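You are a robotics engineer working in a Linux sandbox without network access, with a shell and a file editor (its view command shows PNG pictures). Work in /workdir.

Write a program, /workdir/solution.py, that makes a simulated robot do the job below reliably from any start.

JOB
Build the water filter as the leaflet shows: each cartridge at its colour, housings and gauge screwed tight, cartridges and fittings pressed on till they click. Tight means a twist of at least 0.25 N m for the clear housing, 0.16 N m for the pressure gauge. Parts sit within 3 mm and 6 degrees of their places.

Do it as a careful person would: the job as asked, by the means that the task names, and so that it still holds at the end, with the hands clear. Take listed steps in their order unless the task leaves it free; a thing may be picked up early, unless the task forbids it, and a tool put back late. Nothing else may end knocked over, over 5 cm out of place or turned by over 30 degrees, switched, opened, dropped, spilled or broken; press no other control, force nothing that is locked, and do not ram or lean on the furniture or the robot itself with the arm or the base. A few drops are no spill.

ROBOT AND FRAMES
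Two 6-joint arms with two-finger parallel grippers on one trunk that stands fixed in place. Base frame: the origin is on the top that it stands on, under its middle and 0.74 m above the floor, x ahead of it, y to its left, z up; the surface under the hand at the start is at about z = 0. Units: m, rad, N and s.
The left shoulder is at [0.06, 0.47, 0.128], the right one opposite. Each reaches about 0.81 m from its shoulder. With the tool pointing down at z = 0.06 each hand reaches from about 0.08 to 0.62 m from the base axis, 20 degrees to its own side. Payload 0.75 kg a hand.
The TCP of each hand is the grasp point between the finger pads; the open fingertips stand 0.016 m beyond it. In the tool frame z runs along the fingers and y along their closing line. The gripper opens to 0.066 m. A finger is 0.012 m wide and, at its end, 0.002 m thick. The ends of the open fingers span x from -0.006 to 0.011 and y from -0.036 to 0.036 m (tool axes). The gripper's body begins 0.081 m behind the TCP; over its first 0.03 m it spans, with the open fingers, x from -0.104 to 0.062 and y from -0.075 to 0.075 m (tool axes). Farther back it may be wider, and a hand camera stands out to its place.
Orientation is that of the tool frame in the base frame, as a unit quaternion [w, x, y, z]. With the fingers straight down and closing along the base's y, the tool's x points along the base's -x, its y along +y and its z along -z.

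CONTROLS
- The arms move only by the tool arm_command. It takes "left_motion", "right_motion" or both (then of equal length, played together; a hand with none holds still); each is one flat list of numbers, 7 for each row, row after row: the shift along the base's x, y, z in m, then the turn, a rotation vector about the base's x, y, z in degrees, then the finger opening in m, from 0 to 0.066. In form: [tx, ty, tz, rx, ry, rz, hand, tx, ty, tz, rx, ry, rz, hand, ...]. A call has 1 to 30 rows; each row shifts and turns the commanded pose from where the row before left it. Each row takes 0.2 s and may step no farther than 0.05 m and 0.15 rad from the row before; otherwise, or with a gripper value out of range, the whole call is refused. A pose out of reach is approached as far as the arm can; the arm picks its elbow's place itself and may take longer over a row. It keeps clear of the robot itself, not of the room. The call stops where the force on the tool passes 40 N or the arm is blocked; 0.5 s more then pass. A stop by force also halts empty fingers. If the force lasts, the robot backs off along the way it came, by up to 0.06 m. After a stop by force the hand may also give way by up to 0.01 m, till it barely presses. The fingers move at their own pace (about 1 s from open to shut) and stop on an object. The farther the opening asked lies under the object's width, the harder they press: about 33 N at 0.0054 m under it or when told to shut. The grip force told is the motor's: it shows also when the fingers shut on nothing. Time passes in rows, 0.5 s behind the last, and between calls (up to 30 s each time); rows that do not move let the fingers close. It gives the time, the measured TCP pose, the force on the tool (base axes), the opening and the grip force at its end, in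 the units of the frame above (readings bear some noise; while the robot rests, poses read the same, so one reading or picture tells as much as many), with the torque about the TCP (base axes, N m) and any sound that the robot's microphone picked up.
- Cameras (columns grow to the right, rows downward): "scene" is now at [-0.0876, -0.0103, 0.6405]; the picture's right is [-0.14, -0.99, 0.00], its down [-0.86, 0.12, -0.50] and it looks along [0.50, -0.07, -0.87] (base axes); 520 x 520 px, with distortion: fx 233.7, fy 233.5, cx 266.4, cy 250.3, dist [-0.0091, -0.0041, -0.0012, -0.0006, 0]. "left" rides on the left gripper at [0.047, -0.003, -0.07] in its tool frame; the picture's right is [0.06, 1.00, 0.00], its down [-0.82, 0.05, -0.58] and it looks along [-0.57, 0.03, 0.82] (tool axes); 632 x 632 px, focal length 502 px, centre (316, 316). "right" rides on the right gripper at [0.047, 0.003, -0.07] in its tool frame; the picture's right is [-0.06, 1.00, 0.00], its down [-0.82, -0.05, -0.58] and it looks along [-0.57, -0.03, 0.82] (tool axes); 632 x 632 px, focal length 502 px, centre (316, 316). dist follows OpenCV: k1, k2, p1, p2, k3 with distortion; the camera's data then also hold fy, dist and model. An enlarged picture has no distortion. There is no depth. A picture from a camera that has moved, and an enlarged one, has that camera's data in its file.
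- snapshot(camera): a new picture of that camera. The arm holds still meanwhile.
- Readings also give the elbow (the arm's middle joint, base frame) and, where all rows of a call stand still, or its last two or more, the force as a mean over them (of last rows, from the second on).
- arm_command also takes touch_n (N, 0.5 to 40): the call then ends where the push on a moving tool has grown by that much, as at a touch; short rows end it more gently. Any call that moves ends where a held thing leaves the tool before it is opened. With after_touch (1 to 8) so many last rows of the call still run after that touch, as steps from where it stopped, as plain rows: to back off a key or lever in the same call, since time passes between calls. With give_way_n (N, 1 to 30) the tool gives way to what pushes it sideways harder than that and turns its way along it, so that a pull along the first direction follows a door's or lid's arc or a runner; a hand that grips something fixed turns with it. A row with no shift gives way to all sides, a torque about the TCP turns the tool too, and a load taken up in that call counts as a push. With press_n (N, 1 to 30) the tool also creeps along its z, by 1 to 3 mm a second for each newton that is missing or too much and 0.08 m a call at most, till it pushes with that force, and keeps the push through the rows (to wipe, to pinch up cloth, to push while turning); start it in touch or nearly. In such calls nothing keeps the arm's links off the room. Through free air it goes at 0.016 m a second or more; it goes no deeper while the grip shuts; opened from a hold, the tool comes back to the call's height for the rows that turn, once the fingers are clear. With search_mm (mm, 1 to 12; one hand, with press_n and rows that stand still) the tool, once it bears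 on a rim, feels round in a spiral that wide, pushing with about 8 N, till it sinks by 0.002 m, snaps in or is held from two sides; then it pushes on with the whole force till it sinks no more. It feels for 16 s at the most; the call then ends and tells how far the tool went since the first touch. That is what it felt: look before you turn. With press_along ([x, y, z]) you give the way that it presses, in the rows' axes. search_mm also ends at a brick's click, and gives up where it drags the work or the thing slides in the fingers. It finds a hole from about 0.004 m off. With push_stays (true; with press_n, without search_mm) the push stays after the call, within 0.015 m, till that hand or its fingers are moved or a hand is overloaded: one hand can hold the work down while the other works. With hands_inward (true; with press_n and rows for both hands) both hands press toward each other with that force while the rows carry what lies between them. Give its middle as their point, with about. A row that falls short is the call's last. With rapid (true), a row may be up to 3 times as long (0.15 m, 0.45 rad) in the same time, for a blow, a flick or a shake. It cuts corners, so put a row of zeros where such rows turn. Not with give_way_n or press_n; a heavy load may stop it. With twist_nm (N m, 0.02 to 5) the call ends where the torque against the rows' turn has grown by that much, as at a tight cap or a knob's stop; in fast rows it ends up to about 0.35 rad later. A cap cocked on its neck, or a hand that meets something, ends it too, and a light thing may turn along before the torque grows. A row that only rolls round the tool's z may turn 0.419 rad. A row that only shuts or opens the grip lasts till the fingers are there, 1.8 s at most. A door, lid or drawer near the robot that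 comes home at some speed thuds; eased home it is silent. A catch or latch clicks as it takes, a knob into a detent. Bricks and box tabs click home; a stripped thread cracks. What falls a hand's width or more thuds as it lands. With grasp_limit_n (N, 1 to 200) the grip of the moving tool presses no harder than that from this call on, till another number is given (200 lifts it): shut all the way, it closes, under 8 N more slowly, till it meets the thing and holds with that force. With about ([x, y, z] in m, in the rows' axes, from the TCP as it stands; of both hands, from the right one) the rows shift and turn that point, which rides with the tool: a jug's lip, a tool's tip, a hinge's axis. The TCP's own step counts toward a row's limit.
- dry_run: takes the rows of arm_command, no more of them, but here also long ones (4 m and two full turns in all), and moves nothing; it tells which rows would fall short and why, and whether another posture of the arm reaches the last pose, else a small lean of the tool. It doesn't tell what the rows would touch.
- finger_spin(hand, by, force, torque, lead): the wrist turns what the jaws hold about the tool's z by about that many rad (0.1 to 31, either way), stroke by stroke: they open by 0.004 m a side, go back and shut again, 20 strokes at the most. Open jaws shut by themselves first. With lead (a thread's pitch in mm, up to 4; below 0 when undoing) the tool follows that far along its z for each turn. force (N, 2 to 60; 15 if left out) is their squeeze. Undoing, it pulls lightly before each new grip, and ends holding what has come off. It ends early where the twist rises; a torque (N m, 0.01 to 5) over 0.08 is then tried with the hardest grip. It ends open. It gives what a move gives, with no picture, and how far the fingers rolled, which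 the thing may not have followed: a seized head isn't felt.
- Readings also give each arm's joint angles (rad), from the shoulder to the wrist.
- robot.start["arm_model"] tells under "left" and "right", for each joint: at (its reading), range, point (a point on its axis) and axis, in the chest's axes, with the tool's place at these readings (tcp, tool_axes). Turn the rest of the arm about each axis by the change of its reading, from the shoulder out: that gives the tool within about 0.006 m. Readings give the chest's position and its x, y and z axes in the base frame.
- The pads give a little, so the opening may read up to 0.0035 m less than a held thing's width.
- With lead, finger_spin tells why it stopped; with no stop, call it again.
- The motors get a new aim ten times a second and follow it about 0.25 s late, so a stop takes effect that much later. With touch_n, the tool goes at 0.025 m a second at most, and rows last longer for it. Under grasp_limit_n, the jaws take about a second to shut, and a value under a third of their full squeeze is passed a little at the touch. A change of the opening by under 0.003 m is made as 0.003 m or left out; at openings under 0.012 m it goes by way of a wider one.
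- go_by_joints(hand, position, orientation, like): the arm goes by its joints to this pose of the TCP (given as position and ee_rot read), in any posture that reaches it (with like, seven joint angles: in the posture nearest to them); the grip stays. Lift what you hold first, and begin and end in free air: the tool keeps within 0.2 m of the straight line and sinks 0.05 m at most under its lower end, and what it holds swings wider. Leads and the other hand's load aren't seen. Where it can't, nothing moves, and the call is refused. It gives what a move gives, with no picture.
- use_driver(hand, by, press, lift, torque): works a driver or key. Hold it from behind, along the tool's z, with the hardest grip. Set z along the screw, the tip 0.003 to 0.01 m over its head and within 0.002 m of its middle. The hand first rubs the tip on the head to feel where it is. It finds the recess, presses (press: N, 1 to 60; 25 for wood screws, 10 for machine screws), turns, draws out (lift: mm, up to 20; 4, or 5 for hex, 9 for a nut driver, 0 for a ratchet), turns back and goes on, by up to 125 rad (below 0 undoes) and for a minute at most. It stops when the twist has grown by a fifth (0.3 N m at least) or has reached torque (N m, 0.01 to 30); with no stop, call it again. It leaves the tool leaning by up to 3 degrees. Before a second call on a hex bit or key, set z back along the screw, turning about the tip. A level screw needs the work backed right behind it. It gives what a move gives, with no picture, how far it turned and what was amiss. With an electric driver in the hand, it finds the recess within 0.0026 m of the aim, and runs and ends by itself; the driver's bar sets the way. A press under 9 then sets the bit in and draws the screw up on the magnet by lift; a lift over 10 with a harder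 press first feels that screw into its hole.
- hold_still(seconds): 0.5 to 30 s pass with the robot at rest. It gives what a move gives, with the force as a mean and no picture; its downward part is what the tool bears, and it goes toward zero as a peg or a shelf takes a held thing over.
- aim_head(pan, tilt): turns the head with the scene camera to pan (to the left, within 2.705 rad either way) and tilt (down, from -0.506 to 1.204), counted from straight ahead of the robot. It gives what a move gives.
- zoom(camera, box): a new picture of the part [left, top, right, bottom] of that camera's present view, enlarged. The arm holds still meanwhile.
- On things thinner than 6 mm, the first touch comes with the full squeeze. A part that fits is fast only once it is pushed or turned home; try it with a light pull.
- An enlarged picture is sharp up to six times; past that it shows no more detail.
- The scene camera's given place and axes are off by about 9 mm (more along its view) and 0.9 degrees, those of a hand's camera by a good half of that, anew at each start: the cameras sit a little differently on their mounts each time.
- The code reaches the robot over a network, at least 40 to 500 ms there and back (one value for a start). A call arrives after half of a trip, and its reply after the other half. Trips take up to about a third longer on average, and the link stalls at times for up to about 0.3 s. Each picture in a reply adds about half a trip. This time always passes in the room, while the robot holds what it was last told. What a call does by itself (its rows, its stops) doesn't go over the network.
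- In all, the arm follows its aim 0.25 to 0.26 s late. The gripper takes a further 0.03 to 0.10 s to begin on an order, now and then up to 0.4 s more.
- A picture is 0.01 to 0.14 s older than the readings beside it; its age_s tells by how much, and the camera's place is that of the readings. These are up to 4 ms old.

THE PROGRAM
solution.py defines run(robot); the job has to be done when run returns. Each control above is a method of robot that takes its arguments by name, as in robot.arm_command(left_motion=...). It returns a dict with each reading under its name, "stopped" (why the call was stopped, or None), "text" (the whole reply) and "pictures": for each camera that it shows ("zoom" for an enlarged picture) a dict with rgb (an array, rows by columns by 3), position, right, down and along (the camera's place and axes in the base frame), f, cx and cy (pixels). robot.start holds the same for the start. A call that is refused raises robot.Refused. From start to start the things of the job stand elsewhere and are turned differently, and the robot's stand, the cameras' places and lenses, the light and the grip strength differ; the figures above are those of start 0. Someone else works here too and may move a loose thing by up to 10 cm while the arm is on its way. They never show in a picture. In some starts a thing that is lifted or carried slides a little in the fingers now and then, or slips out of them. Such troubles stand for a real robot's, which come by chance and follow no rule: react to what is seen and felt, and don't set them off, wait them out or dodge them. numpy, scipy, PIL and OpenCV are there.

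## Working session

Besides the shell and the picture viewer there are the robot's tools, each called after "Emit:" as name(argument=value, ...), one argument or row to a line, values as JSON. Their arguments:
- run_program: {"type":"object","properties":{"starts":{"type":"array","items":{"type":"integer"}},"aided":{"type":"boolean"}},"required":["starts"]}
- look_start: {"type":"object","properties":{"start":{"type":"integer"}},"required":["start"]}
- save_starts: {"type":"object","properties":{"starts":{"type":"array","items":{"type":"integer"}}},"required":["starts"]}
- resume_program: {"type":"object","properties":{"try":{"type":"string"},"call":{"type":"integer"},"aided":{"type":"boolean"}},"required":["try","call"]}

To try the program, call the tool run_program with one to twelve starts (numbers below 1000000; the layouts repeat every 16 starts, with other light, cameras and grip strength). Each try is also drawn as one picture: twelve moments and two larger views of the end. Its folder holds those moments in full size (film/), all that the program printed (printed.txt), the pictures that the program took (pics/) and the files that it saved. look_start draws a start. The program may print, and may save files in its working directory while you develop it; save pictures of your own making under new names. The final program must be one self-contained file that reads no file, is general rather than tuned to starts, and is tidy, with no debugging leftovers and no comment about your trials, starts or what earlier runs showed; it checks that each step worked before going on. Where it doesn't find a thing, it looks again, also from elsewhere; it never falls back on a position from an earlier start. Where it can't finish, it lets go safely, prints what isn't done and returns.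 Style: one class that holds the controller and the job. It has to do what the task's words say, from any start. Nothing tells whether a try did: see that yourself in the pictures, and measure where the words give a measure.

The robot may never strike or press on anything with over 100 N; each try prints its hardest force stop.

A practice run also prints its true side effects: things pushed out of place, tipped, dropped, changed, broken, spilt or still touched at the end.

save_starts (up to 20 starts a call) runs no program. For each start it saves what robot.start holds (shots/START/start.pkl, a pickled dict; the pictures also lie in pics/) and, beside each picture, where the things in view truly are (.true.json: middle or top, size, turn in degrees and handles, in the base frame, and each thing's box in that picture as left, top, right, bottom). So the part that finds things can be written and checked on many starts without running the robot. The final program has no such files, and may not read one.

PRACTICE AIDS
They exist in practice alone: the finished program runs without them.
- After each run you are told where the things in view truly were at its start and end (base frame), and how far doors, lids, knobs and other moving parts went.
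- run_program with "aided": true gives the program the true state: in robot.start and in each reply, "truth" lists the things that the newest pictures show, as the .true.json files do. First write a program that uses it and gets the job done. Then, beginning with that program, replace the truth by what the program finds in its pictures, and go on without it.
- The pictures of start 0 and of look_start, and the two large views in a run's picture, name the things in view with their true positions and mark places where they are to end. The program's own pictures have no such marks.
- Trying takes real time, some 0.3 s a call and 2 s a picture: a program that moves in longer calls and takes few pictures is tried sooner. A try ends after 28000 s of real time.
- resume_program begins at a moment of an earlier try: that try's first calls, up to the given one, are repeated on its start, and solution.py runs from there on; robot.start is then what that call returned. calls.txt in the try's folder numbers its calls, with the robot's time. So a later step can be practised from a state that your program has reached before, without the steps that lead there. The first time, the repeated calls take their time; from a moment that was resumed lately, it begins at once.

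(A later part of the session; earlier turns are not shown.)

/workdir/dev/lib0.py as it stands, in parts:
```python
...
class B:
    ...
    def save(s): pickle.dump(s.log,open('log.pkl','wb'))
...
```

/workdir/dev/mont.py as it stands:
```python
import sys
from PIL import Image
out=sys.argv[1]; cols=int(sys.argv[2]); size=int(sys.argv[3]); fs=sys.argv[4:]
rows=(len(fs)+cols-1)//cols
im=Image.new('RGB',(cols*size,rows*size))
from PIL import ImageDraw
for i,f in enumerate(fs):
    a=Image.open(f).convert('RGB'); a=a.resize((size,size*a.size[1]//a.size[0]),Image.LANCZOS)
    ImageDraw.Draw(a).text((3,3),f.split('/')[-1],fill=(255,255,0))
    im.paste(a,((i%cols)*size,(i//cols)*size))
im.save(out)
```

```bash
cd /workdir; cat runs/005_start4/printed.txt
```

```text
err mm [0. 0. 0.] deg [0. 0. 0.] F [-0.5, -0.9, 0.0]
zero err mm [-0.6 -0.9  0.2] deg [-0.1  0.1 -0. ] F [-3.2, -3.8, -3.0]
zero err mm [-0.5 -0.8  0.3] deg [-0.1  0.1 -0. ] F [-3.0, -3.6, -2.9]
zero err mm [-0.5 -0.8  0.4] deg [-0.1  0.1 -0. ] F [-2.6, -3.1, -2.2]
(0, 0, 0.001) [ 0.3452 -0.0707  0.2227] err mm [-0.6 -1.  -0.1] deg [-0.2  0.1  0. ] F [-1.6, -5.4, -2.7] 3.3
(0, 0, 0.001) [ 0.3453 -0.0707  0.2228] err mm [-0.5 -1.  -1. ] deg [-0.2  0.1  0. ] F [-2.4, -3.5, -2.4] 4.2
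(0, 0, 0.001) [ 0.3456 -0.0704  0.227 ] err mm [-0.2 -0.7  2.2] deg [ 0.1 -0.1  0. ] F [-4.2, -4.8, -2.7] 5.0
(0, 0, 0.001) [ 0.3455 -0.0705  0.2271] err mm [-0.3 -0.8  1.3] deg [ 0.1  0.  -0. ] F [-3.6, -4.5, -2.6] 5.8
(0, 0, 0.001) [ 0.3455 -0.0702  0.2288] err mm [-0.3 -0.5  2. ] deg [ 0.1 -0.1  0. ] F [-3.4, -5.7, -3.6] 6.7
(0, 0, 0.001) [ 0.3459 -0.0698  0.2308] err mm [ 0.1 -0.1  3. ] deg [ 0.2 -0.1 -0. ] F [-2.9, -3.8, -2.3] 7.7
(0, 0, 0.001) [ 0.3464 -0.0693  0.2316] err mm [0.6 0.4 2.8] deg [ 0.1 -0.1  0. ] F [-4.1, -4.7, -3.2] 8.5
(0, 0, 0.001) [ 0.3464 -0.0694  0.2317] err mm [0.6 0.3 1.9] deg [ 0.1 -0.1  0. ] F [-2.4, -3.3, -2.4] 9.4
(0, 0, -0.001) [ 0.3464 -0.0694  0.2316] err mm [0.6 0.3 2.8] deg [ 0.1 -0.1  0. ] F [-1.1, -0.3, 0.7] 10.2
(0, 0, -0.001) [ 0.3462 -0.0695  0.2294] err mm [0.4 0.2 1.6] deg [0. 0. 0.] F [1.8, 2.2, 2.7] 11.1
(0, 0, -0.001) [ 0.3461 -0.0694  0.227 ] err mm [0.3 0.3 0.2] deg [-0.1  0.1 -0. ] F [2.2, 2.8, 2.3] 11.9
(0, 0, -0.001) [ 0.3461 -0.0695  0.2268] err mm [0.3 0.2 1. ] deg [-0.1  0.1 -0. ] F [0.7, -0.2, 1.2] 12.7
(0, 0, -0.001) [ 0.3465 -0.0692  0.2253] err mm [0.7 0.5 0.5] deg [-0.2  0.2 -0. ] F [3.6, 4.1, 3.0] 13.7
(0, 0, -0.001) [ 0.3463 -0.0694  0.2236] err mm [ 0.5  0.3 -0.2] deg [-0.2  0.2 -0. ] F [2.7, 4.0, 3.6] 14.5
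(0, 0, -0.001) [ 0.3463 -0.0694  0.2231] err mm [0.5 0.3 0.3] deg [-0.2  0.2 -0. ] F [3.1, 3.1, 2.8] 15.4
(0, 0, -0.001) [ 0.3467 -0.0688  0.2194] err mm [ 0.9  0.9 -2.4] deg [-0.3  0.3 -0. ] F [3.6, 5.2, 2.7] 16.2
(0, 0, -0.001) [ 0.3468 -0.0686  0.2181] err mm [ 1.   1.1 -2.7] deg [-0.3  0.3 -0. ] F [2.7, 5.1, 2.2] 17.0
(0, 0, -0.001) [ 0.3466 -0.0686  0.2159] err mm [ 0.8  1.1 -3.9] deg [-0.5  0.5 -0. ] F [4.4, 5.3, 2.2] 17.9
(0, 0, -0.001) [ 0.3465 -0.069   0.2146] err mm [ 0.7  0.7 -4.2] deg [-0.5  0.5 -0. ] F [3.8, 5.9, 2.1] 18.7
(0, 0, -0.001) [ 0.3467 -0.0685  0.2137] err mm [ 0.9  1.2 -4.1] deg [-0.3  0.5 -0. ] F [3.2, 5.1, 2.1] 19.5
(0.001, 0, 0) [ 0.3468 -0.0684  0.2136] err mm [ 0.   1.3 -4.2] deg [-0.3  0.3 -0.1] F [3.2, 5.1, 2.8] 20.4
(0.001, 0, 0) [ 0.3468 -0.0685  0.2136] err mm [-1.   1.2 -4.2] deg [-0.3  0.3 -0.1] F [3.5, 4.1, 1.6] 21.2
(0.001, 0, 0) [ 0.3468 -0.0685  0.2137] err mm [-2.   1.2 -4.1] deg [-0.3  0.3 -0.1] F [1.6, 1.1, -0.5] 22.1
(0.001, 0, 0) [ 0.3486 -0.0694  0.215 ] err mm [-1.2  0.3 -2.8] deg [-0.3  0.3 -0.1] F [-3.4, -3.0, -2.8] 22.9
(0.001, 0, 0) [ 0.3487 -0.0694  0.2152] err mm [-2.1  0.3 -2.6] deg [-0.2  0.2 -0.1] F [-2.9, -3.6, -3.3] 23.7
(0.001, 0, 0) [ 0.3502 -0.0695  0.2177] err mm [-1.6  0.2 -0.1] deg [0. 0. 0.] F [-3.5, -4.3, -3.4] 24.6
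(0.001, 0, 0) [ 0.3508 -0.07    0.2178] err mm [-2.  -0.3  0. ] deg [ 0.1  0.  -0. ] F [-2.5, -2.9, -2.1] 25.4
(0.001, 0, 0) [ 0.3512 -0.07    0.2196] err mm [-2.6 -0.3  1.8] deg [ 0.2 -0.1 -0. ] F [-3.8, -4.4, -3.3] 26.2
(-0.001, 0, 0) [ 0.3512 -0.0701  0.2197] err mm [-1.6 -0.4  1.9] deg [ 0.2 -0.1 -0. ] F [-0.4, -1.1, -0.3] 27.1
(-0.001, 0, 0) [ 0.3512 -0.0701  0.2196] err mm [-0.6 -0.4  1.8] deg [ 0.2 -0.1 -0. ] F [2.1, 2.7, 1.2] 27.9
(-0.001, 0, 0) [ 0.3511 -0.0701  0.2194] err mm [ 0.3 -0.4  1.6] deg [ 0.2 -0.1 -0. ] F [1.4, 2.5, 1.8] 28.7
(-0.001, 0, 0) [ 0.3511 -0.0701  0.2193] err mm [ 1.3 -0.4  1.5] deg [ 0.1  0.  -0. ] F [1.1, 2.0, 1.6] 29.6
(-0.001, 0, 0) [ 0.3507 -0.0702  0.2175] err mm [ 1.9 -0.5 -0.3] deg [-0.   0.1 -0.1] F [2.6, 3.2, 2.9] 30.4
(-0.001, 0, 0) [ 0.3495 -0.0706  0.2148] err mm [ 1.7 -0.9 -3. ] deg [-0.3  0.3 -0.1] F [3.9, 4.8, 2.0] 31.3
(-0.001, 0, 0) [ 0.3484 -0.0703  0.2123] err mm [ 1.6 -0.6 -5.5] deg [-0.5  0.5 -0.1] F [3.6, 4.3, 1.9] 32.2
(-0.001, 0, 0) [ 0.3479 -0.0698  0.2121] err mm [ 2.1 -0.1 -5.7] deg [-0.5  0.5 -0.1] F [3.8, 6.4, 2.3] 33.1
(-0.001, 0, 0) [ 0.3473 -0.0696  0.2114] err mm [ 2.5  0.1 -6.4] deg [-0.6  0.6 -0.1] F [4.1, 6.4, 3.1] 33.9
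(-0.001, 0, 0) [ 0.3465 -0.0701  0.2102] err mm [ 2.7 -0.4 -7.6] deg [-0.8  0.6 -0.1] F [4.5, 6.0, 2.3] 34.8
(-0.001, 0, 0) [ 0.3447 -0.0693  0.2097] err mm [ 1.9  0.4 -8.1] deg [-0.8  0.6 -0.1] F [4.2, 6.5, 2.4] 35.6
(-0.001, 0, 0) [ 0.3441 -0.07    0.2105] err mm [ 2.3 -0.3 -7.3] deg [-0.8  0.6 -0.1] F [4.3, 5.8, 2.3] 36.4
(0, 0.001, 0) [ 0.3436 -0.0697  0.2106] err mm [ 1.8 -1.  -7.2] deg [-0.8  0.6 -0.1] F [3.4, 5.4, 1.8] 37.3
(0, 0.001, 0) [ 0.343  -0.0693  0.2105] err mm [ 1.2 -1.6 -7.3] deg [-0.7  0.6 -0.1] F [1.1, 0.9, -0.4] 38.1
(0, 0.001, 0) [ 0.3427 -0.0682  0.2128] err mm [ 0.9 -1.5 -5. ] deg [-0.3  0.5 -0.1] F [-1.5, -2.4, -2.5] 38.9
(0, 0.001, 0) [ 0.3415 -0.0672  0.2143] err mm [-0.3 -1.5 -3.5] deg [-0.2  0.3 -0. ] F [-2.7, -3.1, -3.2] 39.8
(0, 0.001, 0) [ 0.3413 -0.0664  0.2159] err mm [-0.5 -1.7 -1.9] deg [-0.1  0.1 -0. ] F [-2.1, -3.8, -2.9] 40.6
(0, 0.001, 0) [ 0.3418 -0.066   0.2194] err mm [ 0.  -2.3  1.6] deg [ 0.1 -0.  -0.1] F [-3.3, -5.0, -3.5] 41.4
(0, 0.001, 0) [ 0.3417 -0.0646  0.2196] err mm [-0.1 -1.9  1.8] deg [ 0.2 -0.1 -0. ] F [-3.3, -5.3, -2.7] 42.3
(0, 0.001, 0) [ 0.3414 -0.0633  0.2193] err mm [-0.4 -1.6  1.5] deg [ 0.2 -0.1 -0. ] F [-3.9, -4.8, -2.5] 43.1
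(0, -0.001, 0) [ 0.3412 -0.0633  0.2194] err mm [-0.6 -0.6  1.6] deg [ 0.2 -0.1 -0. ] F [-3.6, -4.9, -2.8] 43.9
(0, -0.001, 0) [ 0.3412 -0.0633  0.2194] err mm [-0.6  0.4  1.6] deg [ 0.2 -0.1 -0. ] F [0.1, 1.1, 1.5] 44.8
(0, -0.001, 0) [ 0.3414 -0.0635  0.2193] err mm [-0.4  1.2  1.5] deg [ 0.2 -0.1 -0. ] F [0.7, 2.0, 1.0] 45.6
(0, -0.001, 0) [ 0.3417 -0.065   0.2175] err mm [-0.1  0.7 -0.3] deg [-0.1  0.1 -0. ] F [2.9, 3.2, 2.5] 46.5
(0, -0.001, 0) [ 0.3418 -0.0652  0.2159] err mm [ 0.   1.5 -1.9] deg [-0.2  0.2 -0. ] F [3.3, 3.8, 2.7] 47.3
(0, -0.001, 0) [ 0.3412 -0.0663  0.212 ] err mm [-0.6  1.4 -5.8] deg [-0.6  0.6 -0. ] F [3.2, 6.1, 1.8] 48.2
(0, -0.001, 0) [ 0.342  -0.0671  0.2103] err mm [ 0.2  1.6 -7.5] deg [-0.7  0.7 -0. ] F [4.7, 6.3, 3.3] 49.2
(0, -0.001, 0) [ 0.3418 -0.0679  0.2099] err mm [ 0.   1.8 -7.9] deg [-0.8  0.6 -0. ] F [5.5, 6.4, 2.5] 50.0
(0, -0.001, 0) [ 0.3417 -0.0684  0.2095] err mm [-0.1  2.3 -8.3] deg [-0.8  0.6 -0. ] F [5.6, 6.6, 3.2] 50.9
(0, -0.001, 0) [ 0.3426 -0.0694  0.2091] err mm [ 0.8  2.3 -8.7] deg [-0.8  0.6 -0.1] F [4.9, 7.3, 2.4] 51.7
(0, -0.001, 0) [ 0.3414 -0.071   0.2101] err mm [-0.4  1.7 -7.7] deg [-0.7  0.6 -0. ] F [4.2, 6.9, 2.4] 52.5
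(0, -0.001, 0) [ 0.3416 -0.0711  0.2102] err mm [-0.2  2.6 -7.6] deg [-0.7  0.5 -0.1] F [4.2, 6.0, 2.3] 53.4
hold err mm [ 0.3  2.1 -7.1] deg [-0.6  0.6 -0.1] F [3.2, 5.7, 1.4]
41.433167457580566
right 72 [ 0.3396 -0.2375  0.1967] err mm [-0.2 -0.4 -0.3] deg [-0.1  1.9 -0.3] F [2.9, 2.7, 0.7] [0.682, 0.037, 0.0, 1.632, 0.019, 1.501, -0.578]
right -52 [ 0.3192 -0.0151  0.2367] err mm [  11.2 -126.1  -14.6] deg [ 0.3 -0.5 44.7] F [-0.5, -1.0, 0.6] [1.054, 0.829, 0.0, 0.222, -0.002, 2.082, 1.173]
right 66 [ 0.3416 -0.2594  0.225 ] err mm [  11.8 -126.5  -17.9] deg [ 0.6  2.8 44.3] F [3.9, 3.0, 0.6] [0.632, 0.002, 0.0, 1.58, 0.019, 1.602, -1.3]
right 132 [ 0.4448 -0.3537  0.2337] err mm [   7.9 -130.   -17.9] deg [-0.6  2.2 44.2] F [-4.6, -0.8, -1.8] [0.3, 0.171, 0.0, 1.333, -0.012, 1.672, -2.779]
right 116 [ 0.4221 -0.2257  0.158 ] err mm [   7.5 -132.1  -15.4] deg [-0.5  1.8 44.7] F [0.7, -0.3, 0.2] [0.595, 0.3, 0.0, 1.401, -0.003, 1.471, -2.22]
right -20 [ 0.2876 -0.1354  0.2278] err mm [  11.6 -127.7  -28.5] deg [-0.   1.2 44.7] F [0.4, 1.2, -1.8] [0.967, 0.166, 0.0, 1.36, 0.014, 1.634, 0.534]
right 5 [ 0.2809 -0.2769  0.1967] err mm [  10.5 -123.9  -15.6] deg [ 0.7  1.1 44.6] F [2.4, 3.3, 1.2] [0.707, -0.201, 0.0, 1.897, 0.017, 1.461, -0.161]
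right -30 [ 0.2923 -0.0994  0.2207] err mm [   8.8 -129.1  -16.4] deg [ 0.3  0.1 44.8] F [-1.7, -4.6, -1.5] [1.009, 0.271, 0.0, 1.236, 0.005, 1.634, 0.752]
right 68 [ 0.3424 -0.17    0.1871] err mm [   9.7 -126.7  -21.3] deg [ 0.   3.1 44.4] F [3.3, 4.3, 1.7] [0.806, 0.216, 0.0, 1.428, 0.021, 1.546, -1.159]
right 141 [ 0.4563 -0.21    0.2232] err mm [   8.4 -127.4  -15.4] deg [-1.   2.2 44.4] F [-5.3, -3.1, -3.1] [0.583, 0.461, 0.0, 0.935, -0.009, 1.785, -2.658]
right 83 [ 0.3662 -0.3486  0.1911] err mm [   8.9 -126.4  -17.8] deg [ 0.4  2.7 45.1] F [3.6, 1.4, 0.5] [0.374, -0.061, 0.0, 1.768, 0.005, 1.48, -1.857]
right 89 [ 0.3748 -0.3159  0.2075] err mm [   6. -128.  -15.] deg [ 0.3  2.3 44.3] F [-2.2, -0.8, -2.0] [0.45, -0.002, 0.0, 1.642, 0.005, 1.539, -1.88]
right 42 [ 0.3057 -0.1575  0.2427] err mm [   9.8 -127.2  -16.2] deg [ 0.8  1.6 44.8] F [-3.2, -2.5, -2.1] [0.892, 0.147, 0.0, 1.337, 0.024, 1.677, -0.627]
right 17 [ 0.2845 -0.2383  0.2091] err mm [  10.4 -124.2  -18.1] deg [ 0.9  1.3 44.8] F [2.3, 2.0, 0.6] [0.787, -0.11, 0.0, 1.759, 0.023, 1.508, -0.286]
right 64 [ 0.3344 -0.2872  0.1925] err mm [   8.5 -125.8  -11.3] deg [ 1.   1.3 44.4] F [1.0, 0.0, 1.3] [0.576, -0.077, 0.0, 1.78, 0.019, 1.459, -1.316]
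right 123 [ 0.4317 -0.2369  0.1739] err mm [   7.2 -127.7  -18.8] deg [-0.6  2.2 44.5] F [-4.0, -1.9, -0.8] [0.562, 0.304, 0.0, 1.342, -0.003, 1.531, -2.365]
left -128 [0.4228 0.1143 0.2461] err mm [-9.  28.3 -7.2] deg [1.1 1.9 9.5] F [-2.7, 1.6, 0.2] [0.771, 0.784, 0.0, 0.276, 0.012, 2.121, -1.295]
left -97 [0.4221 0.112  0.2516] err mm [ 39.7 151.1  -6. ] deg [ -0.    1.1 -20.6] F [-1.1, 2.9, 0.1] [0.777, 0.791, 0.0, 0.241, 0.012, 2.128, -1.274]
left -78 [0.3881 0.1861 0.1668] err mm [ 39.3 148.3 -18.2] deg [  0.5   2.5 -21. ] F [5.0, -3.6, 1.2] [0.707, 0.295, 0.0, 1.381, 0.012, 1.51, -1.018]
left 14 [0.3091 0.0737 0.1848] err mm [ 36.  153.7  -8.3] deg [  0.4   0.2 -20.9] F [-1.3, 2.8, -0.1] [1.011, 0.391, 0.0, 1.173, -0.002, 1.583, 0.894]
left -64 [0.3611 0.1104 0.182 ] err mm [ 34.8 152.3  -7.9] deg [  0.1   0.9 -20.6] F [-3.8, 2.7, -0.9] [0.869, 0.401, 0.0, 1.169, 0.009, 1.585, -0.609]
left -29 [0.3201 0.1808 0.188 ] err mm [ 37.6 148.  -11.9] deg [  0.1   1.  -21.1] F [2.8, -2.5, 0.6] [0.834, 0.117, 0.0, 1.559, 0.007, 1.484, -0.04]
left -105 [0.4321 0.1714 0.2545] err mm [ 36.1 151.8  -9.7] deg [  0.1   1.6 -20.6] F [-5.1, 3.8, -3.0] [0.672, 0.501, 0.0, 0.759, 0.012, 1.908, -1.522]
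left -124 [0.4668 0.2673 0.221 ] err mm [ 41.  148.9 -11.9] deg [  0.3   2.8 -20.3] F [5.5, -2.8, 2.4] [0.459, 0.379, 0.0, 1.073, 0.009, 1.738, -2.058]
left -57 [0.3564 0.183  0.2544] err mm [ 41.  149.2 -11.1] deg [  0.1   1.4 -20.9] F [2.5, -2.3, 0.8] [0.764, 0.208, 0.0, 1.213, 0.012, 1.742, -0.593]
left -60 [0.3563 0.2858 0.227 ] err mm [ 36.4 150.2  -5. ] deg [ -0.1   1.7 -20.6] F [2.8, -2.6, 2.0] [0.55, -0.017, 0.0, 1.595, 0.012, 1.59, -0.859]
left 45 [0.3356 0.0833 0.2091] err mm [ 36.6 152.2  -6.9] deg [  0.7   0.2 -21. ] F [-3.5, 4.2, -1.1] [0.955, 0.428, 0.0, 1.033, -0.005, 1.691, 1.368]
left -46 [0.3379 0.2267 0.2132] err mm [ 38.  148.2  -9.7] deg [  0.1   1.3 -20.8] F [3.1, -2.9, 0.9] [0.714, 0.047, 0.0, 1.562, 0.009, 1.552, -0.445]
left -62 [0.3581 0.2315 0.2357] err mm [ 34.9 150.9  -7.7] deg [ -0.1   1.1 -21. ] F [-2.8, 2.1, -1.7] [0.668, 0.087, 0.0, 1.436, 0.01, 1.635, -0.78]
left 41 [0.3278 0.0839 0.174 ] err mm [ 32.8 154.2  -7.5] deg [  0.6   0.1 -21.3] F [-2.7, 4.2, -1.4] [0.967, 0.401, 0.0, 1.194, -0.005, 1.557, 1.318]
left 40 [0.3302 0.0686 0.2574] err mm [ 36.3 148.6  -9.4] deg [  0.7   0.  -20.8] F [-3.1, 4.5, -3.9] [0.981, 0.529, 0.0, 0.702, -0.007, 1.92, 1.321]
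left 28 [0.3207 0.1411 0.2566] err mm [ 39.2 146.2 -11.5] deg [  0.9   0.6 -20.4] F [2.5, -3.0, 2.6] [0.904, 0.234, 0.0, 1.168, -0.005, 1.758, 1.028]
166.19126796722412
```

```bash
cd /workdir; sed -n '121,400p' dev/tab.txt | grep -v -E "==" | awk '{$1=$1};1' | cut -c1-60 | paste -sd';' | fold -w 4000; ls runs/005_start4/pics/*right.png | wc -l; python3 dev/mont.py dev/a.png 4 400 $(ls runs/005_start4/pics/*right.png | tail -16)
```

```text
black cartridge [0.194, 0.232, 0.044] 80.0;blue knob [0.276, -0.377, 0.014] -57.0;clear housing [0.067, -0.17, 0.064] -167.0;clear housing [0.282, -0.254, 0.064] -178.0;clear housing [0.571, -0.271, 0.064] 163.0;filter base [0.365, 0.0, 0.035] -90.0 [0.38, 0.14, 0.069];green cartridge [0.447, 0.228, 0.044] -76.0;inlet elbow [0.196, -0.065, 0.018] -77.0;leaflet [0.629, 0.32, 0.133] -90.0;pressure gauge [0.452, 0.368, 0.017] -48.0;red seal ring [0.482, -0.101, 0.015] -90.0;red seal ring [0.482, -0.029, 0.015] -90.0;red seal ring [0.482, 0.043, 0.015] -90.0;swan neck spout [0.18, -0.258, 0.07] 66.0;white cartridge [0.386, 0.256, 0.044] 96.0;yellow month wheel [0.31, 0.304, 0.007] 106.0;black cartridge [0.147, 0.099, 0.044] 134.0;blue knob [0.252, -0.125, 0.014] 103.0;clear housing [0.171, -0.351, 0.064] -7.0;clear housing [0.309, -0.286, 0.064] -81.0;clear housing [0.396, -0.286, 0.064] -94.0;filter base [0.365, 0.0, 0.035] -90.0 [0.38, 0.14, 0.069];green cartridge [0.372, 0.279, 0.044] -161.0;inlet elbow [0.231, 0.198, 0.018] 12.0;pressure gauge [0.413, 0.352, 0.017] 85.0;red seal ring [0.489, 0.043, 0.015] -89.0;red seal ring [0.491, -0.029, 0.015] -89.0;red seal ring [0.493, -0.101, 0.015] -89.0;ring rest [0.491, -0.029, 0.006] -89.0 [0.22, 0.038, 0.012];swan neck spout [0.329, -0.421, 0.07] -170.0;white cartridge [0.295, 0.228, 0.044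] -104.0;yellow month wheel [0.48, 0.451, 0.007] -94.0;black cartridge [0.121, 0.038, 0.044] 140.0;blue knob [0.221, -0.052, 0.014] 113.0;clear housing [0.114, -0.312, 0.064] 28.0;clear housing [0.235, -0.257, 0.064] 157.0;clear housing [0.397, -0.314, 0.064] 159.0;filter base [0.365, -0.05, 0.035] -90.0 [0.38, 0.14, 0.069];green cartridge [0.415, 0.29, 0.044] 49.0;inlet elbow [0.176, 0.322, 0.018] 107.0;pressure gauge [0.344, 0.331, 0.017] 131.0;red seal ring [0.486, 0.029, 0.015] -89.0;red seal ring [0.487, -0.043, 0.015] -89.0;red seal ring [0.488, -0.115, 0.015] -89.0;ring rest [0.487, -0.043, 0.006] -89.0 [0.22, 0.038, 0.012];swan neck spout [0.632, -0.164, 0.07] -23.0;white cartridge [0.342, 0.193, 0.044] 75.0;yellow month wheel [0.245, 0.048, 0.007] -1.0;black cartridge [0.077, 0.156, 0.044] 178.0;blue knob [0.366, -0.295, 0.014] -75.0;clear housing [0.176, -0.162, 0.064] 84.0;clear housing [0.246, -0.26, 0.064] -87.0;clear housing [0.535, -0.191, 0.064] 59.0;filter base [0.315, 0.0, 0.035] -90.0 [0.38, 0.14, 0.069];green cartridge [0.404, 0.271, 0.044] -146.0;inlet elbow [0.427, 0.19, 0.018] -95.0;pressure gauge [0.379, 0.474, 0.017] 121.0;red seal ring [0.447, -0.105, 0.015] -91.0;red seal ring [0.448, -0.033, 0.015] -91.0;red seal ring [0.449, 0.039, 0.015] -91.0;ring rest [0.448, -0.033, 0.006] -91.0 [0.22, 0.038, 0.012];swan neck spout [0.259, -0.398, 0.07] 123.0;white cartridge [0.214, 0.275, 0.044] 139.0;yellow month wheel [0.142, 0.113, 0.007] 175.0;black cartridge [0.14, 0.141, 0.044] -6.0;blue knob [0.309, -0.444, 0.014] 18.0;clear housing [0.209, -0.325, 0.064] -99.0;clear housing [0.414, -0.325, 0.064] -124.0;clear housing [0.524, -0.224, 0.064] -164.0;foot flange [0.355, -0.63, 0.006] -90.0;green cartridge [0.429, 0.205, 0.044] -105.0;inlet elbow [0.37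, 0.363, 0.018] -85.0;pressure gauge [0.374, 0.274, 0.017] -60.0;red seal ring [0.524, -0.133, 0.015] -91.0;red seal ring [0.525, -0.061, 0.015] -91.0;red seal ring [0.527, 0.011, 0.015] -91.0;swan neck spout [0.166, -0.061, 0.07] -138.0;valve cartridge [0.355, -0.72, 0.03] -90.0;white cartridge [0.289, 0.22, 0.044] -16.0;yellow month wheel [0.158, 0.356, 0.007] 166.0;black cartridge [0.15, 0.136, 0.044] 47.0;blue knob [0.318, -0.422, 0.014] -120.0;clear housing [0.229, -0.266, 0.064] 130.0;clear housing [0.342, -0.303, 0.064] -97.0;clear housing [0.553, -0.323, 0.064] 13.0;foot flange [0.355, -0.63, 0.006] -90.0;green cartridge [0.391, 0.194, 0.044] -81.0;inlet elbow [0.151, 0.305, 0.018] -141.0;pressure gauge [0.355, 0.397, 0.017] 89.0;red seal ring [0.519, -0.155, 0.015] -93.0;red seal ring [0.523, -0.083, 0.015] -93.0;red seal
 ring [0.526, -0.011, 0.015] -93.0;swan neck spout [0.32, -0.509, 0.07] -67.0;valve cartridge [0.355, -0.72, 0.03] -90.0;white cartridge [0.357, 0.257, 0.044] -96.0;yellow month wheel [0.363, 0.311, 0.007] 11.0;black cartridge [0.199, 0.177, 0.044] -84.0;clear housing [0.053, -0.312, 0.064] 51.0;clear housing [0.313, -0.368, 0.064] 96.0;clear housing [0.442, -0.326, 0.064] 118.0;filter base [0.365, -0.05, 0.035] -90.0 [0.38, 0.14, 0.069];green cartridge [0.481, 0.064, 0.044] -64.0;inlet elbow [0.157, 0.1, 0.018] 145.0;leaflet [0.629, 0.27, 0.133] -90.0;pressure gauge [0.475, 0.343, 0.017] -119.0;red seal ring [0.533, -0.167, 0.015] -91.0;red seal ring [0.533, -0.095, 0.015] -91.0;red seal ring [0.534, -0.023, 0.015] -91.0;ring rest [0.533, -0.095, 0.006] -91.0 [0.22, 0.038, 0.012];swan neck spout [0.193, -0.317, 0.07] -158.0;white cartridge [0.408, 0.244, 0.044] 131.0;yellow month wheel [0.21, 0.317, 0.007] -14.0;black cartridge [0.244, 0.251,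 0.044] -84.0;clear housing [0.167, -0.204, 0.064] -90.0;clear housing [0.347, -0.286, 0.064] -145.0;clear housing [0.543, -0.156, 0.064] 155.0;filter base [0.315, 0.0, 0.035] -90.0 [0.38, 0.14, 0.069];green cartridge [0.432, 0.179, 0.044] 41.0;inlet elbow [0.128, 0.298, 0.018] 92.0;leaflet [0.579, 0.32, 0.133] -90.0;pressure gauge [0.404, 0.336, 0.017] 57.0;red seal ring [0.441, -0.087, 0.015] -91.0;red seal ring [0.443, -0.015, 0.015] -91.0;red seal ring [0.444, 0.057, 0.015] -91.0;ring rest [0.443, -0.015, 0.006] -91.0 [0.22, 0.038, 0.012];swan neck spout [0.429, -0.417, 0.07] -33.0;white cartridge [0.318, 0.282, 0.044] -96.0;yellow month wheel [0.257, 0.396, 0.007] -46.0;black cartridge [0.244, 0.232, 0.044] 153.0;blue knob [0.057, -0.213, 0.014] -71.0;clear housing [0.25, -0.254, 0.064] 26.0;clear housing [0.413, -0.287, 0.064] 34.0;clear housing [0.55, -0.2, 0.064] -35.0;filter base [0.365, 0.0, 0.035] -90.0 [0.38, 0.14, 0.069];green cartridge [0.476, 0.229, 0.044] 59.0;inlet elbow [0.138, 0.329, 0.018] 121.0;leaflet [0.629, 0.32, 0.133] -90.0;pressure gauge [0.343, 0.418, 0.017] 158.0;red seal ring [0.479, -0.051, 0.015] -91.0;red seal ring [0.481, 0.021, 0.015] -91.0;red seal ring [0.482, 0.093, 0.015] -91.0;ring rest [0.481, 0.021, 0.006] -91.0 [0.22, 0.038, 0.012];white cartridge [0.408, 0.28, 0.044] 84.0;yellow month wheel [0.13, 0.048, 0.007] -39.0
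17
```

View /workdir/dev/a.png

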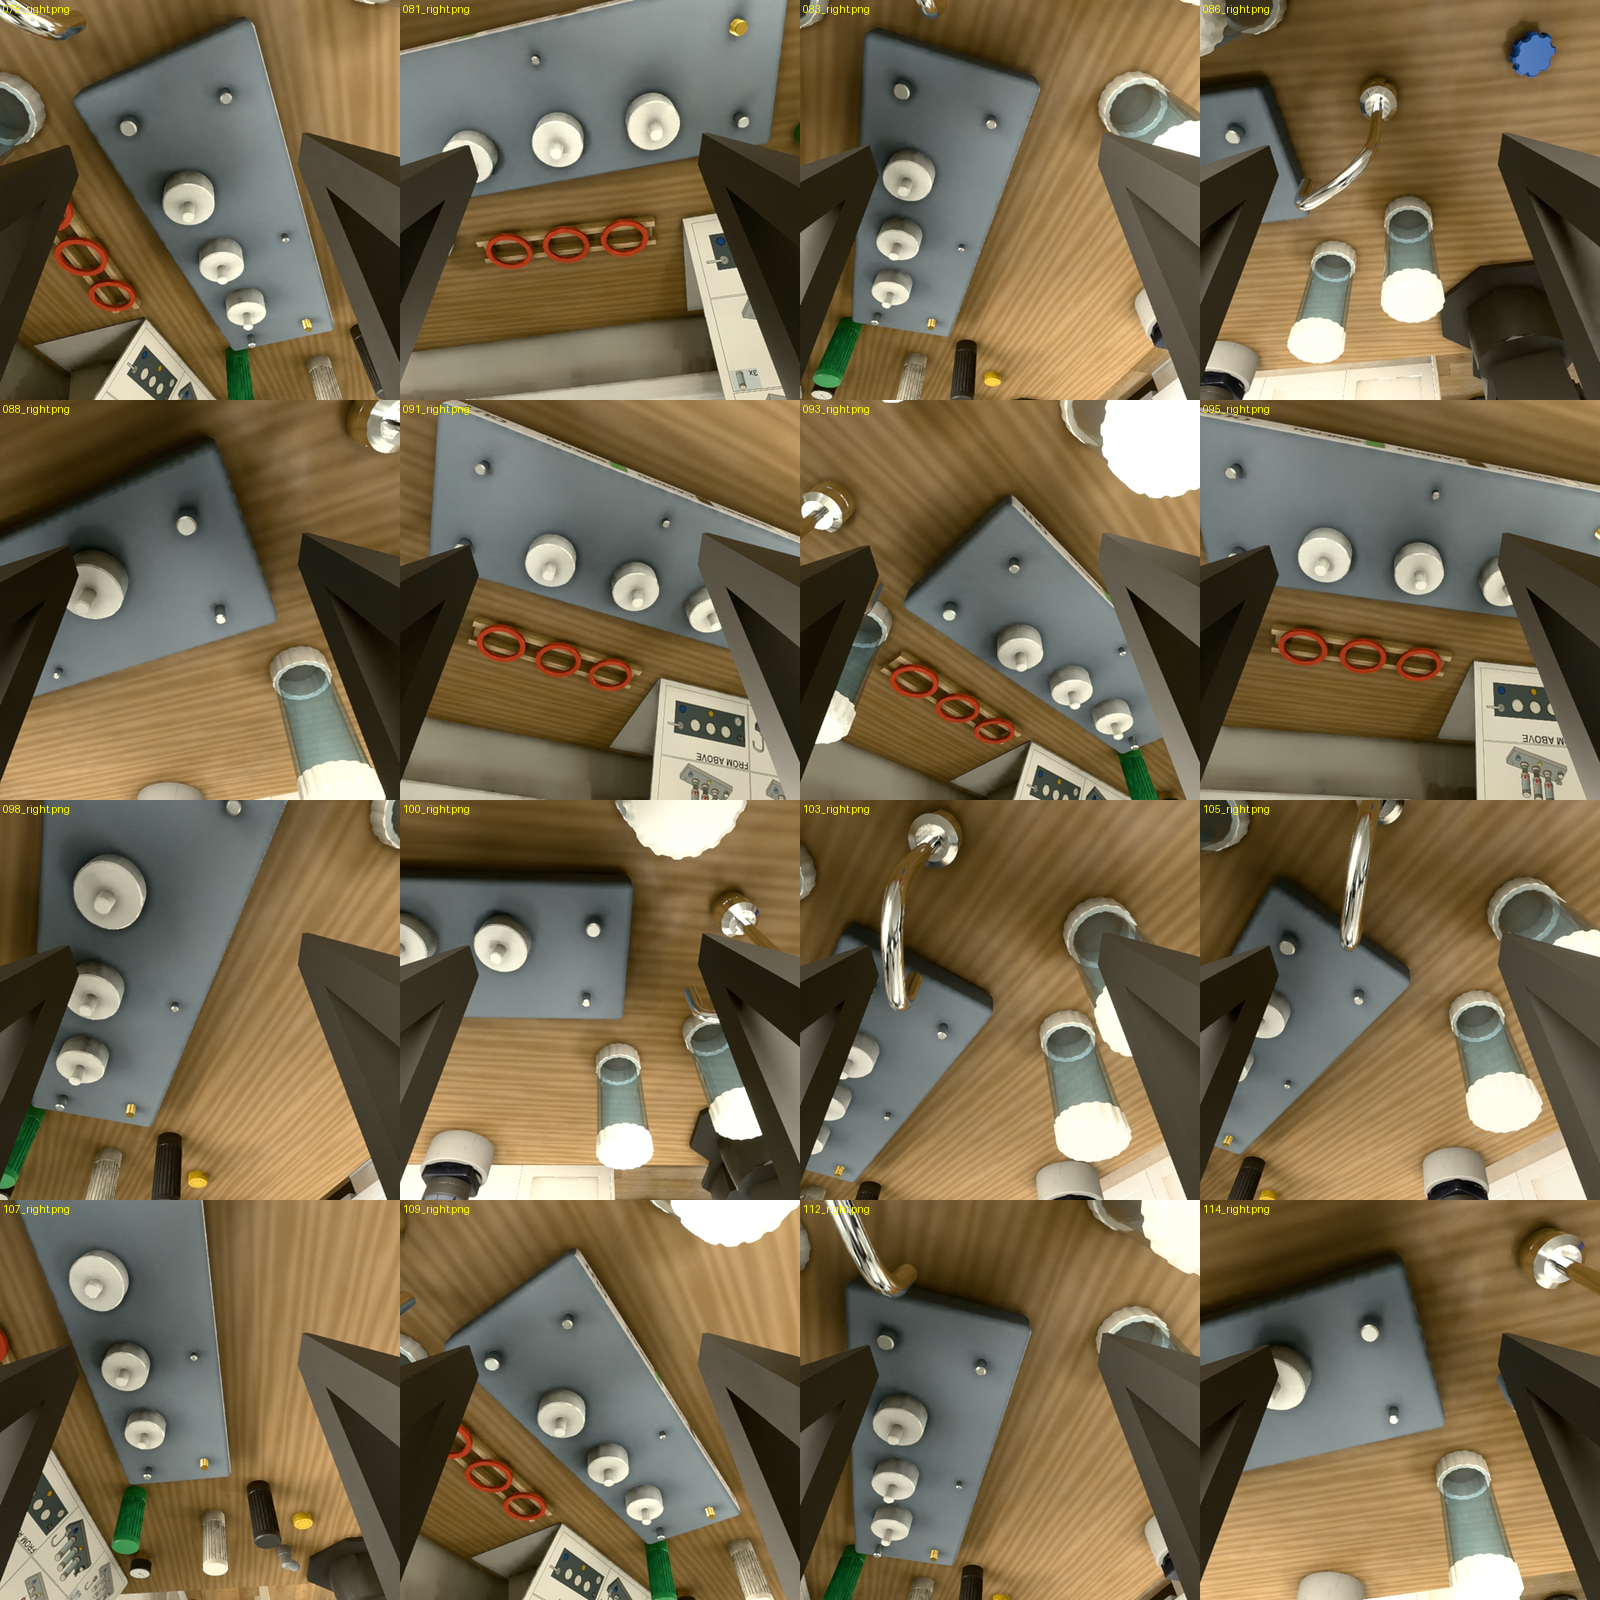

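```bash
cd /workdir; cat > dev/util.py <<'E'
import json,pickle,glob,os,re
import numpy as np, cv2
from PIL import Image
from scipy.spatial.transform import Rotation as Rot
np.set_printoptions(precision=4,suppress=True,linewidth=170)
def loadpic(f):
    j=json.load(open(f[:-4]+'.json')); j={k:(np.array(v) if isinstance(v,list) else v) for k,v in j.items()}
    j['rgb']=np.array(Image.open(f).convert('RGB')); return j
def q2R(q): return Rot.from_quat([q[1],q[2],q[3],q[0]]).as_matrix()
def camR(p): 
    M=np.c_[p['right'],p['down'],p['along']]; u,_,v=np.linalg.svd(M); return u@v
def hit(p,uv,z):
    d=camR(p)@np.array([(uv[0]-p['cx'])/p['f'],(uv[1]-p['cy'])/p['f'],1]); o=p['position']
    return o+d*(z-o[2])/d[2]
E
python3 - <<'E'
import sys; sys.path.insert(0,'dev')
from util import *
a=loadpic('runs/004_start4/pics/009_zoom.png'); b=loadpic('runs/004_start4/pics/010_zoom.png')
s=520/700
for n,uv,z in [('far left corner',(140,92),.03),('near left',(106,362),.03),('near left bottom',(120,408),0),('elbow base',(206,148),.03),('gauge base',(207,302),.03),('wheel',(606,312),.03),('s1 base',(394,172),.03),('s1 top',(393,150),.052),('s2top',(600,148),.052),('pin',(390,122),.069),('s1 l',(338,150),.052),('s1 r',(448,150),.052)]:
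    print(n,hit(a,np.array(uv)*s,z))
for n,uv,z in [('far right corner',(495,82),.03),('near right',(561,358),.03),('spout base',(440,138),.03),('knob base',(456,288),.03),('s3top',(261,146),.052)]:
    print(n,hit(b,np.array(uv)*s,z))
E
```

```text
far left corner [0.4485 0.1481 0.03  ]
near left [0.3145 0.1472 0.03  ]
near left bottom [0.3122 0.1465 0.    ]
elbow base [0.4177 0.1177 0.03  ]
gauge base [0.3412 0.1111 0.03  ]
wheel [ 0.3338 -0.0437  0.03  ]
s1 base [0.4038 0.0398 0.03  ]
s1 top [0.3978 0.0389 0.052 ]
s2top [ 0.3974 -0.0435  0.052 ]
pin [0.3984 0.0393 0.069 ]
s1 l [0.3982 0.0608 0.052 ]
s1 r [0.3974 0.017  0.052 ]
far right corner [ 0.447  -0.2334  0.03  ]
near right [ 0.3091 -0.2328  0.03  ]
spout base [ 0.417  -0.2048  0.03  ]
knob base [ 0.3419 -0.1984  0.03  ]
s3top [ 0.3967 -0.1254  0.052 ]
```

```bash
cd /workdir; cat > dev/edge.py <<'E'
from util import *
from scipy.ndimage import map_coordinates, gaussian_filter
from scipy.optimize import least_squares
G0=dict(top=0.030,sx=0.02,sy=0.082,sr=0.022,sz=0.052,pr=0.005,pz=0.069,
        ex=0.037,ey=0.16,er=0.0045,ez=0.045, gx=-0.039,gy=0.154,gr=0.005,gz=0.042, wx=-0.046,wy=0,wr=0.003,wz=0.038,
        ox=0.037,oy=-0.161,orr=0.006,oz=0.045,kx=-0.038,ky=-0.155,kr=0.004,kz=0.045)
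def proj(P,p,R,pic):
    q=(P-p)@R
    return np.c_[q[:,0]/q[:,2]*pic['f']+pic['cx'],q[:,1]/q[:,2]*pic['f']+pic['cy']]
def curves(G):
    C=[]
    for k in(-1,0,1):
        C.append(('far',G['sx'],k*G['sy'],G['sz'],G['sr'],48,1))
        C.append(('near',G['sx'],k*G['sy'],G['top'],G['sr'],48,1))
    for a,r in(('e','er'),('g','gr'),('w','wr'),('o','orr'),('k','kr')):
        C.append(('far',G[a+'x'],G[a+'y'],G[a+'z'],G[r],24,1))
    return C
def points(G,p,sel=None):
    Ps=[];Ns=[];S=[]
    for i,(kind,x,y,z,r,n,pol) in enumerate(curves(G)):
        a=np.arange(n)*2*np.pi/n; N=np.c_[np.cos(a),np.sin(a),0*a]; P=np.array([x,y,z])+r*N
        d=p-P; f=(N*d).sum(1)/np.linalg.norm(d,axis=1)
        Ps.append(P);Ns.append(N);S.append(f<-0.02 if kind=='far' else f>0.12)
    P=np.vstack(Ps);N=np.vstack(Ns);S=np.concatenate(S)
    T=np.cross([0,0,1],N)
    # plate edges
    E=[];EN=[];ET=[]
    for sx in(-1,1):
        for y in np.linspace(-.18,.18,37): E.append([sx*0.07,y,G['top']]);EN.append([sx,0,0])
        for x in np.linspace(-.06,.06,13): E.append([x,sx*.19,G['top']]);EN.append([0,sx,0])
    return P,N,T,S,np.array(E),np.array(EN)
def fingers(pic):
    m=np.zeros(pic['rgb'].shape[:2],np.uint8)
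    cv2.fillPoly(m,[np.array([[0,255],[165,195],[195,260],[60,632],[0,632]]),np.array([[632,250],[470,195],[455,260],[590,632],[632,632]])],1)
    return m
def match(pic,img,P,N,T,p,R,w):
    uv=proj(P,p,R,pic); t=proj(P+1e-4*T,p,R,pic)-uv; t/=np.linalg.norm(t,axis=1)[:,None]
    n=np.c_[t[:,1],-t[:,0]]; o=proj(P+1e-4*N,p,R,pic)-uv; n*=np.sign((n*o).sum(1))[:,None]
    s=np.arange(-w-1,w+1.01,0.5)
    X=uv[:,None]+s[None,:,None]*n[:,None]
    v=map_coordinates(img,[X[...,1],X[...,0]],order=1,mode='nearest')
    g=v[:,:-2]-v[:,2:]; s=s[1:-1]
    k=np.clip(g.argmax(1),1,len(s)-2); i=np.arange(len(k))
    a,b,c=g[i,k-1],g[i,k],g[i,k+1]
    off=s[k]+0.5*np.clip(0.5*(a-c)/np.minimum(a-2*b+c,-1e-6),-1,1)
    H,W=img.shape
    ok=(uv>w).all(1)&(uv[:,0]<W-w)&(uv[:,1]<H-w)&(b>5)
    m=fingers(pic); ok&=m[np.clip(uv[:,1].astype(int),0,H-1),np.clip(uv[:,0].astype(int),0,W-1)]==0
    return uv+off[:,None]*n,n,ok
def apply(x,p,R): return p+x[:3],Rot.from_rotvec(x[3:6]).as_matrix()@R
def fit(pic,G,p,R,coarse=True):
    rgb=pic['rgb'].astype(float); L=rgb.mean(2)
    if coarse:
        bl=gaussian_filter((rgb[...,2]-rgb[...,0])/(rgb.sum(2)+20),2); bl=np.clip(bl*15+0.8,-1,1)
        wh=gaussian_filter(np.clip((rgb.min(2)-150)/30,-1,1),2)
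        m=fingers(pic)>0; bl[m]=0;wh[m]=0
        gx,gy=np.meshgrid(np.linspace(-.085,.085,18),np.linspace(-.205,.205,42)); Q=np.c_[gx.ravel(),gy.ravel(),np.full(gx.size,.03)]
        sg=np.where((abs(Q[:,0])<.07)&(abs(Q[:,1])<.19),1.,-1)
        a=np.arange(16)*np.pi/8
        W=np.array([[G['sx']+r*np.cos(t),k*G['sy']+r*np.sin(t),.05] for k in(-1,0,1) for r in(.01,.019) for t in a])
        best=(-1e9,)
        for yaw in np.radians(np.arange(-6,7,2)):
          for dz in(-.02,-.01,0,.01):
            R1=Rot.from_rotvec([0,0,yaw]).as_matrix()@R;p1=p+[0,0,dz]
            u=proj(Q,p1,R1,pic);u2=proj(W,p1,R1,pic)
            sh=np.array([[i,j] for i in range(-60,61,4) for j in range(-60,61,4)])
            def smp(im,u):
                X=(u[None]+sh[:,None]).astype(int); ok=(X>=0).all(2)&(X<632).all(2); X=np.clip(X,0,631)
                return im[X[...,1],X[...,0]]*ok
            sc=smp(bl,u)@sg+3*smp(wh,u2).sum(1); k=sc.argmax()
            if sc[k]>best[0]: best=(sc[k],p1,R1,u+sh[k],u)
        _,p,R,ut,u=best; ok=(ut>0).all(1)&(ut<632).all(1)
        x=least_squares(lambda x:np.r_[(proj(Q[ok],*apply(x,p,R),pic)-ut[ok]).ravel(),x[:3]*5000],np.zeros(6)).x
        p,R=apply(x,p,R)
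    img=gaussian_filter(L,0.7)
    for w in(10,7,5,3,2,2):
        P,N,T,S,E,EN=points(G,p)
        uv,n,ok=match(pic,img,P,N,T,p,R,w); ok&=S
        if w>=5:
            bl=gaussian_filter((rgb[...,2]-rgb[...,0])/(rgb.sum(2)+20),1)*500
            uv2,n2,ok2=match(pic,bl,E,EN,np.cross([0,0,1],EN),p,R,w+4); ok2&=(EN*(p-E)).sum(1)<0
            PP=np.r_[P[ok],E[ok2]];U=np.r_[uv[ok],uv2[ok2]];NN=np.r_[n[ok],n2[ok2]]
        else: PP=P[ok];U=uv[ok];NN=n[ok]
        r=least_squares(lambda x:np.r_[((proj(PP,*apply(x,p,R),pic)-U)*NN).sum(1),x[:3]*100,x[3:]*10],np.zeros(6),loss='cauchy',f_scale=max(.5,w/4))
        p,R=apply(r.x,p,R)
    return p,R,(ok,uv,n),np.median(abs(r.fun))
def draw(pic,G,p,R,sc=2):
    im=cv2.resize(pic['rgb'],None,fx=sc,fy=sc,interpolation=cv2.INTER_CUBIC)
    P,N,T,S,E,EN=points(G,p)
    for u in proj(np.r_[P[S],E],p,R,pic): cv2.circle(im,tuple(((u+.5)*sc).astype(int)),1,(255,0,0),-1)
    return im
E
cat > dev/cal1.py <<'E'
from edge import *
run='runs/005_start4'; base=np.array([.365,-.05,0])
fs=sorted(glob.glob(run+'/pics/*_right.png'))+sorted(glob.glob(run+'/pics/*_left.png'))
G=dict(G0); D=[]
for f in fs:
    pic=loadpic(f); p0=pic['position']-base;R0=camR(pic)
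    try: p,R,m,res=fit(pic,G,p0,R0)
    except Exception as e: print(f,e); continue
    print(f[-13:],m[0].sum(),round(res,2),np.round((p-p0)*1000,1),np.round(np.degrees(Rot.from_matrix(R@R0.T).as_rotvec()),2))
    Image.fromarray(draw(pic,G,p,R,1)).save('dev/t_'+os.path.basename(f))
    if m[0].sum()>95 and res<0.6: D.append([f,pic,p,R,m])
keys=[k for k in G if k not in('top','pr','pz','sx','sy','wy')]
for it in range(3):
    def res(x):
        g=dict(G); g.update({k:G[k]+x[i] for i,k in enumerate(keys)}); P=points(g,np.array([0,0,1.]))[0]; out=[]
        for j,(f,pic,p,R,(ok,uv,n)) in enumerate(D):
            y=x[len(keys)+6*j:][:6]
            out.append(((proj(P[ok],*apply(y,p,R),pic)-uv[ok])*n[ok]).sum(1))
        return np.concatenate(out+[x[:len(keys)]*100])
    r=least_squares(res,np.zeros(len(keys)+6*len(D)),loss='cauchy',f_scale=.5,max_nfev=15)
    G.update({k:G[k]+r.x[i] for i,k in enumerate(keys)})
    for j,d in enumerate(D):
        p,R=apply(r.x[len(keys)+6*j:][:6],d[2],d[3]); d[2],d[3],d[4],_=fit(d[1],G,p,R,False)
    print(np.median(abs(r.fun)),{k:round(float(v)*1000,2) for k,v in G.items()})
pickle.dump(G,open('dev/G.pkl','wb'))
E
time python3 dev/cal1.py; python3 dev/mont.py dev/a.png 3 520 $(ls dev/t_*right.png | head -6)
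```

```text
000_right.png 115 0.46 [26.7 13.9  7.6] [ 0.31  5.   -1.03]
078_right.png 144 0.46 [-8.6  5.6  7. ] [-0.14 -1.65 -1.04]
081_right.png 117 0.73 [17.1  2.9  4.2] [ 2.64  3.04 -0.84]
083_right.png 115 0.55 [ 5.4 -1.1  3.4] [ 0.72  0.49 -0.02]
086_right.png 4 0.01 [-19.2   8.5   4.2] [ -3.2    2.15 -12.43]
088_right.png 36 0.23 [-1.6 -7.2 -1.2] [ 2.09 -1.39 -0.09]
091_right.png 119 0.59 [-1.9  6.2  1.2] [ 1.65 -0.8  -0.48]
093_right.png 129 0.35 [-15.4   6.8   5.3] [-0.07 -2.49 -1.49]
095_right.png 103 0.38 [1.1 7.5 3.7] [ 1.65 -0.03 -0.71]
098_right.png 79 0.33 [-0.7  6.7  5.3] [-0.22  0.39 -0.53]
100_right.png 40 0.26 [ 2.5 -1.4 -0.1] [-0.18 -1.03 -1.14]
103_right.png 11 0.09 [-3.5 14.5  3.3] [-0.5  -0.71 -0.88]
105_right.png 10 0.12 [-24.2  11.5   1.7] [ 0.76 -5.28 -0.82]
107_right.png 120 0.39 [-12.1   8.5   1.3] [ 0.76 -1.98 -1.29]
109_right.png 128 0.43 [-13.6   8.5   8.9] [-0.15 -1.61 -1.66]
112_right.png 95 0.26 [-10.4  -1.6   5.7] [ 0.23 -1.97 -0.99]
114_right.png 24 0.07 [-30.3  -5.6  36.9] [ -0.79 -10.94  -2.07]
/000_left.png 0 0.0 [-0.3 -0.2 10.1] [-4.29 -4.81 -0.78]
/118_left.png 173 0.52 [-0.4 -2.7 31.1] [-7.17 -2.76 -1.61]
/120_left.png 164 0.47 [ 2.1 -4.6 12.1] [-4.41  0.18 -1.68]
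/123_left.png 157 0.59 [-1.6  3.3  7.5] [-4.23  0.6   0.57]
/125_left.png 73 0.42 [-6.  -8.  11.9] [-1.42  1.13  1.36]
/128_left.png 159 0.67 [ 0.  -1.1  8.9] [-4.24  1.22  0.28]
/130_left.png 94 0.35 [-25.5   0.3  11.1] [-2.84 -3.63  1.29]
/132_left.png 157 0.51 [ 7.9 -0.9  8.8] [-4.65  1.49 -1.27]
/135_left.png 59 0.38 [ 1.   5.3 13.3] [-4.92 -0.68 -0.22]
/137_left.png 172 0.6 [ 4.6  0.2 15.2] [-3.87  1.46 -0.24]
/139_left.png 156 0.53 [-0.   6.2 12.9] [-4.38 -0.28  0.29]
/142_left.png 77 0.27 [ 22.7 -13.3  23.3] [0.29 7.9  0.94]
/144_left.png 154 0.64 [-5.7  3.6 12.5] [-4.01 -0.48  0.51]
/146_left.png 160 0.54 [-0.9  2.6 13.4] [-4.18  0.19  0.14]
/149_left.png 56 0.24 [ 13.1 -11.   22.1] [0.01 6.55 1.45]
/151_left.png 103 0.28 [19.7 -4.4 22.7] [-1.73  6.35 -0.04]
/153_left.png 65 0.29 [  8.9 -14.7  29.2] [0.12 4.24 0.46]
0.17388142159609057 {'top': 30.0, 'sx': 20.0, 'sy': 82.0, 'sr': 21.55, 'sz': 49.14, 'pr': 5.0, 'pz': 69.0, 'ex': 35.1, 'ey': 158.24, 'er': 4.15, 'ez': 43.27, 'gx': -38.13, 'gy': 152.57, 'gr': 4.29, 'gz': 42.46, 'wx': -45.99, 'wy': 0.0, 'wr': 3.05, 'wz': 35.93, 'ox': 35.47, 'oy': -158.27, 'orr': 5.48, 'oz': 42.84, 'kx': -37.8, 'ky': -152.62, 'kr': 3.79, 'kz': 41.86}
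0.1475964459263493 {'top': 30.0, 'sx': 20.0, 'sy': 82.0, 'sr': 21.51, 'sz': 49.04, 'pr': 5.0, 'pz': 69.0, 'ex': 35.02, 'ey': 158.25, 'er': 4.33, 'ez': 43.26, 'gx': -38.01, 'gy': 152.06, 'gr': 4.01, 'gz': 42.75, 'wx': -46.03, 'wy': 0.0, 'wr': 2.96, 'wz': 36.28, 'ox': 35.29, 'oy': -158.04, 'orr': 5.38, 'oz': 43.31, 'kx': -37.82, 'ky': -152.12, 'kr': 3.77, 'kz': 42.12}
0.1403972693096577 {'top': 30.0, 'sx': 20.0, 'sy': 82.0, 'sr': 21.5, 'sz': 49.06, 'pr': 5.0, 'pz': 69.0, 'ex': 34.99, 'ey': 158.27, 'er': 4.36, 'ez': 43.28, 'gx': -38.0, 'gy': 151.95, 'gr': 4.03, 'gz': 42.63, 'wx': -46.06, 'wy': 0.0, 'wr': 2.96, 'wz': 36.28, 'ox': 35.29, 'oy': -158.05, 'orr': 5.37, 'oz': 43.36, 'kx': -37.8, 'ky': -152.02, 'kr': 3.64, 'kz': 42.28}
real	0m58.940s
user	1m40.193s
sys	0m2.511s
```

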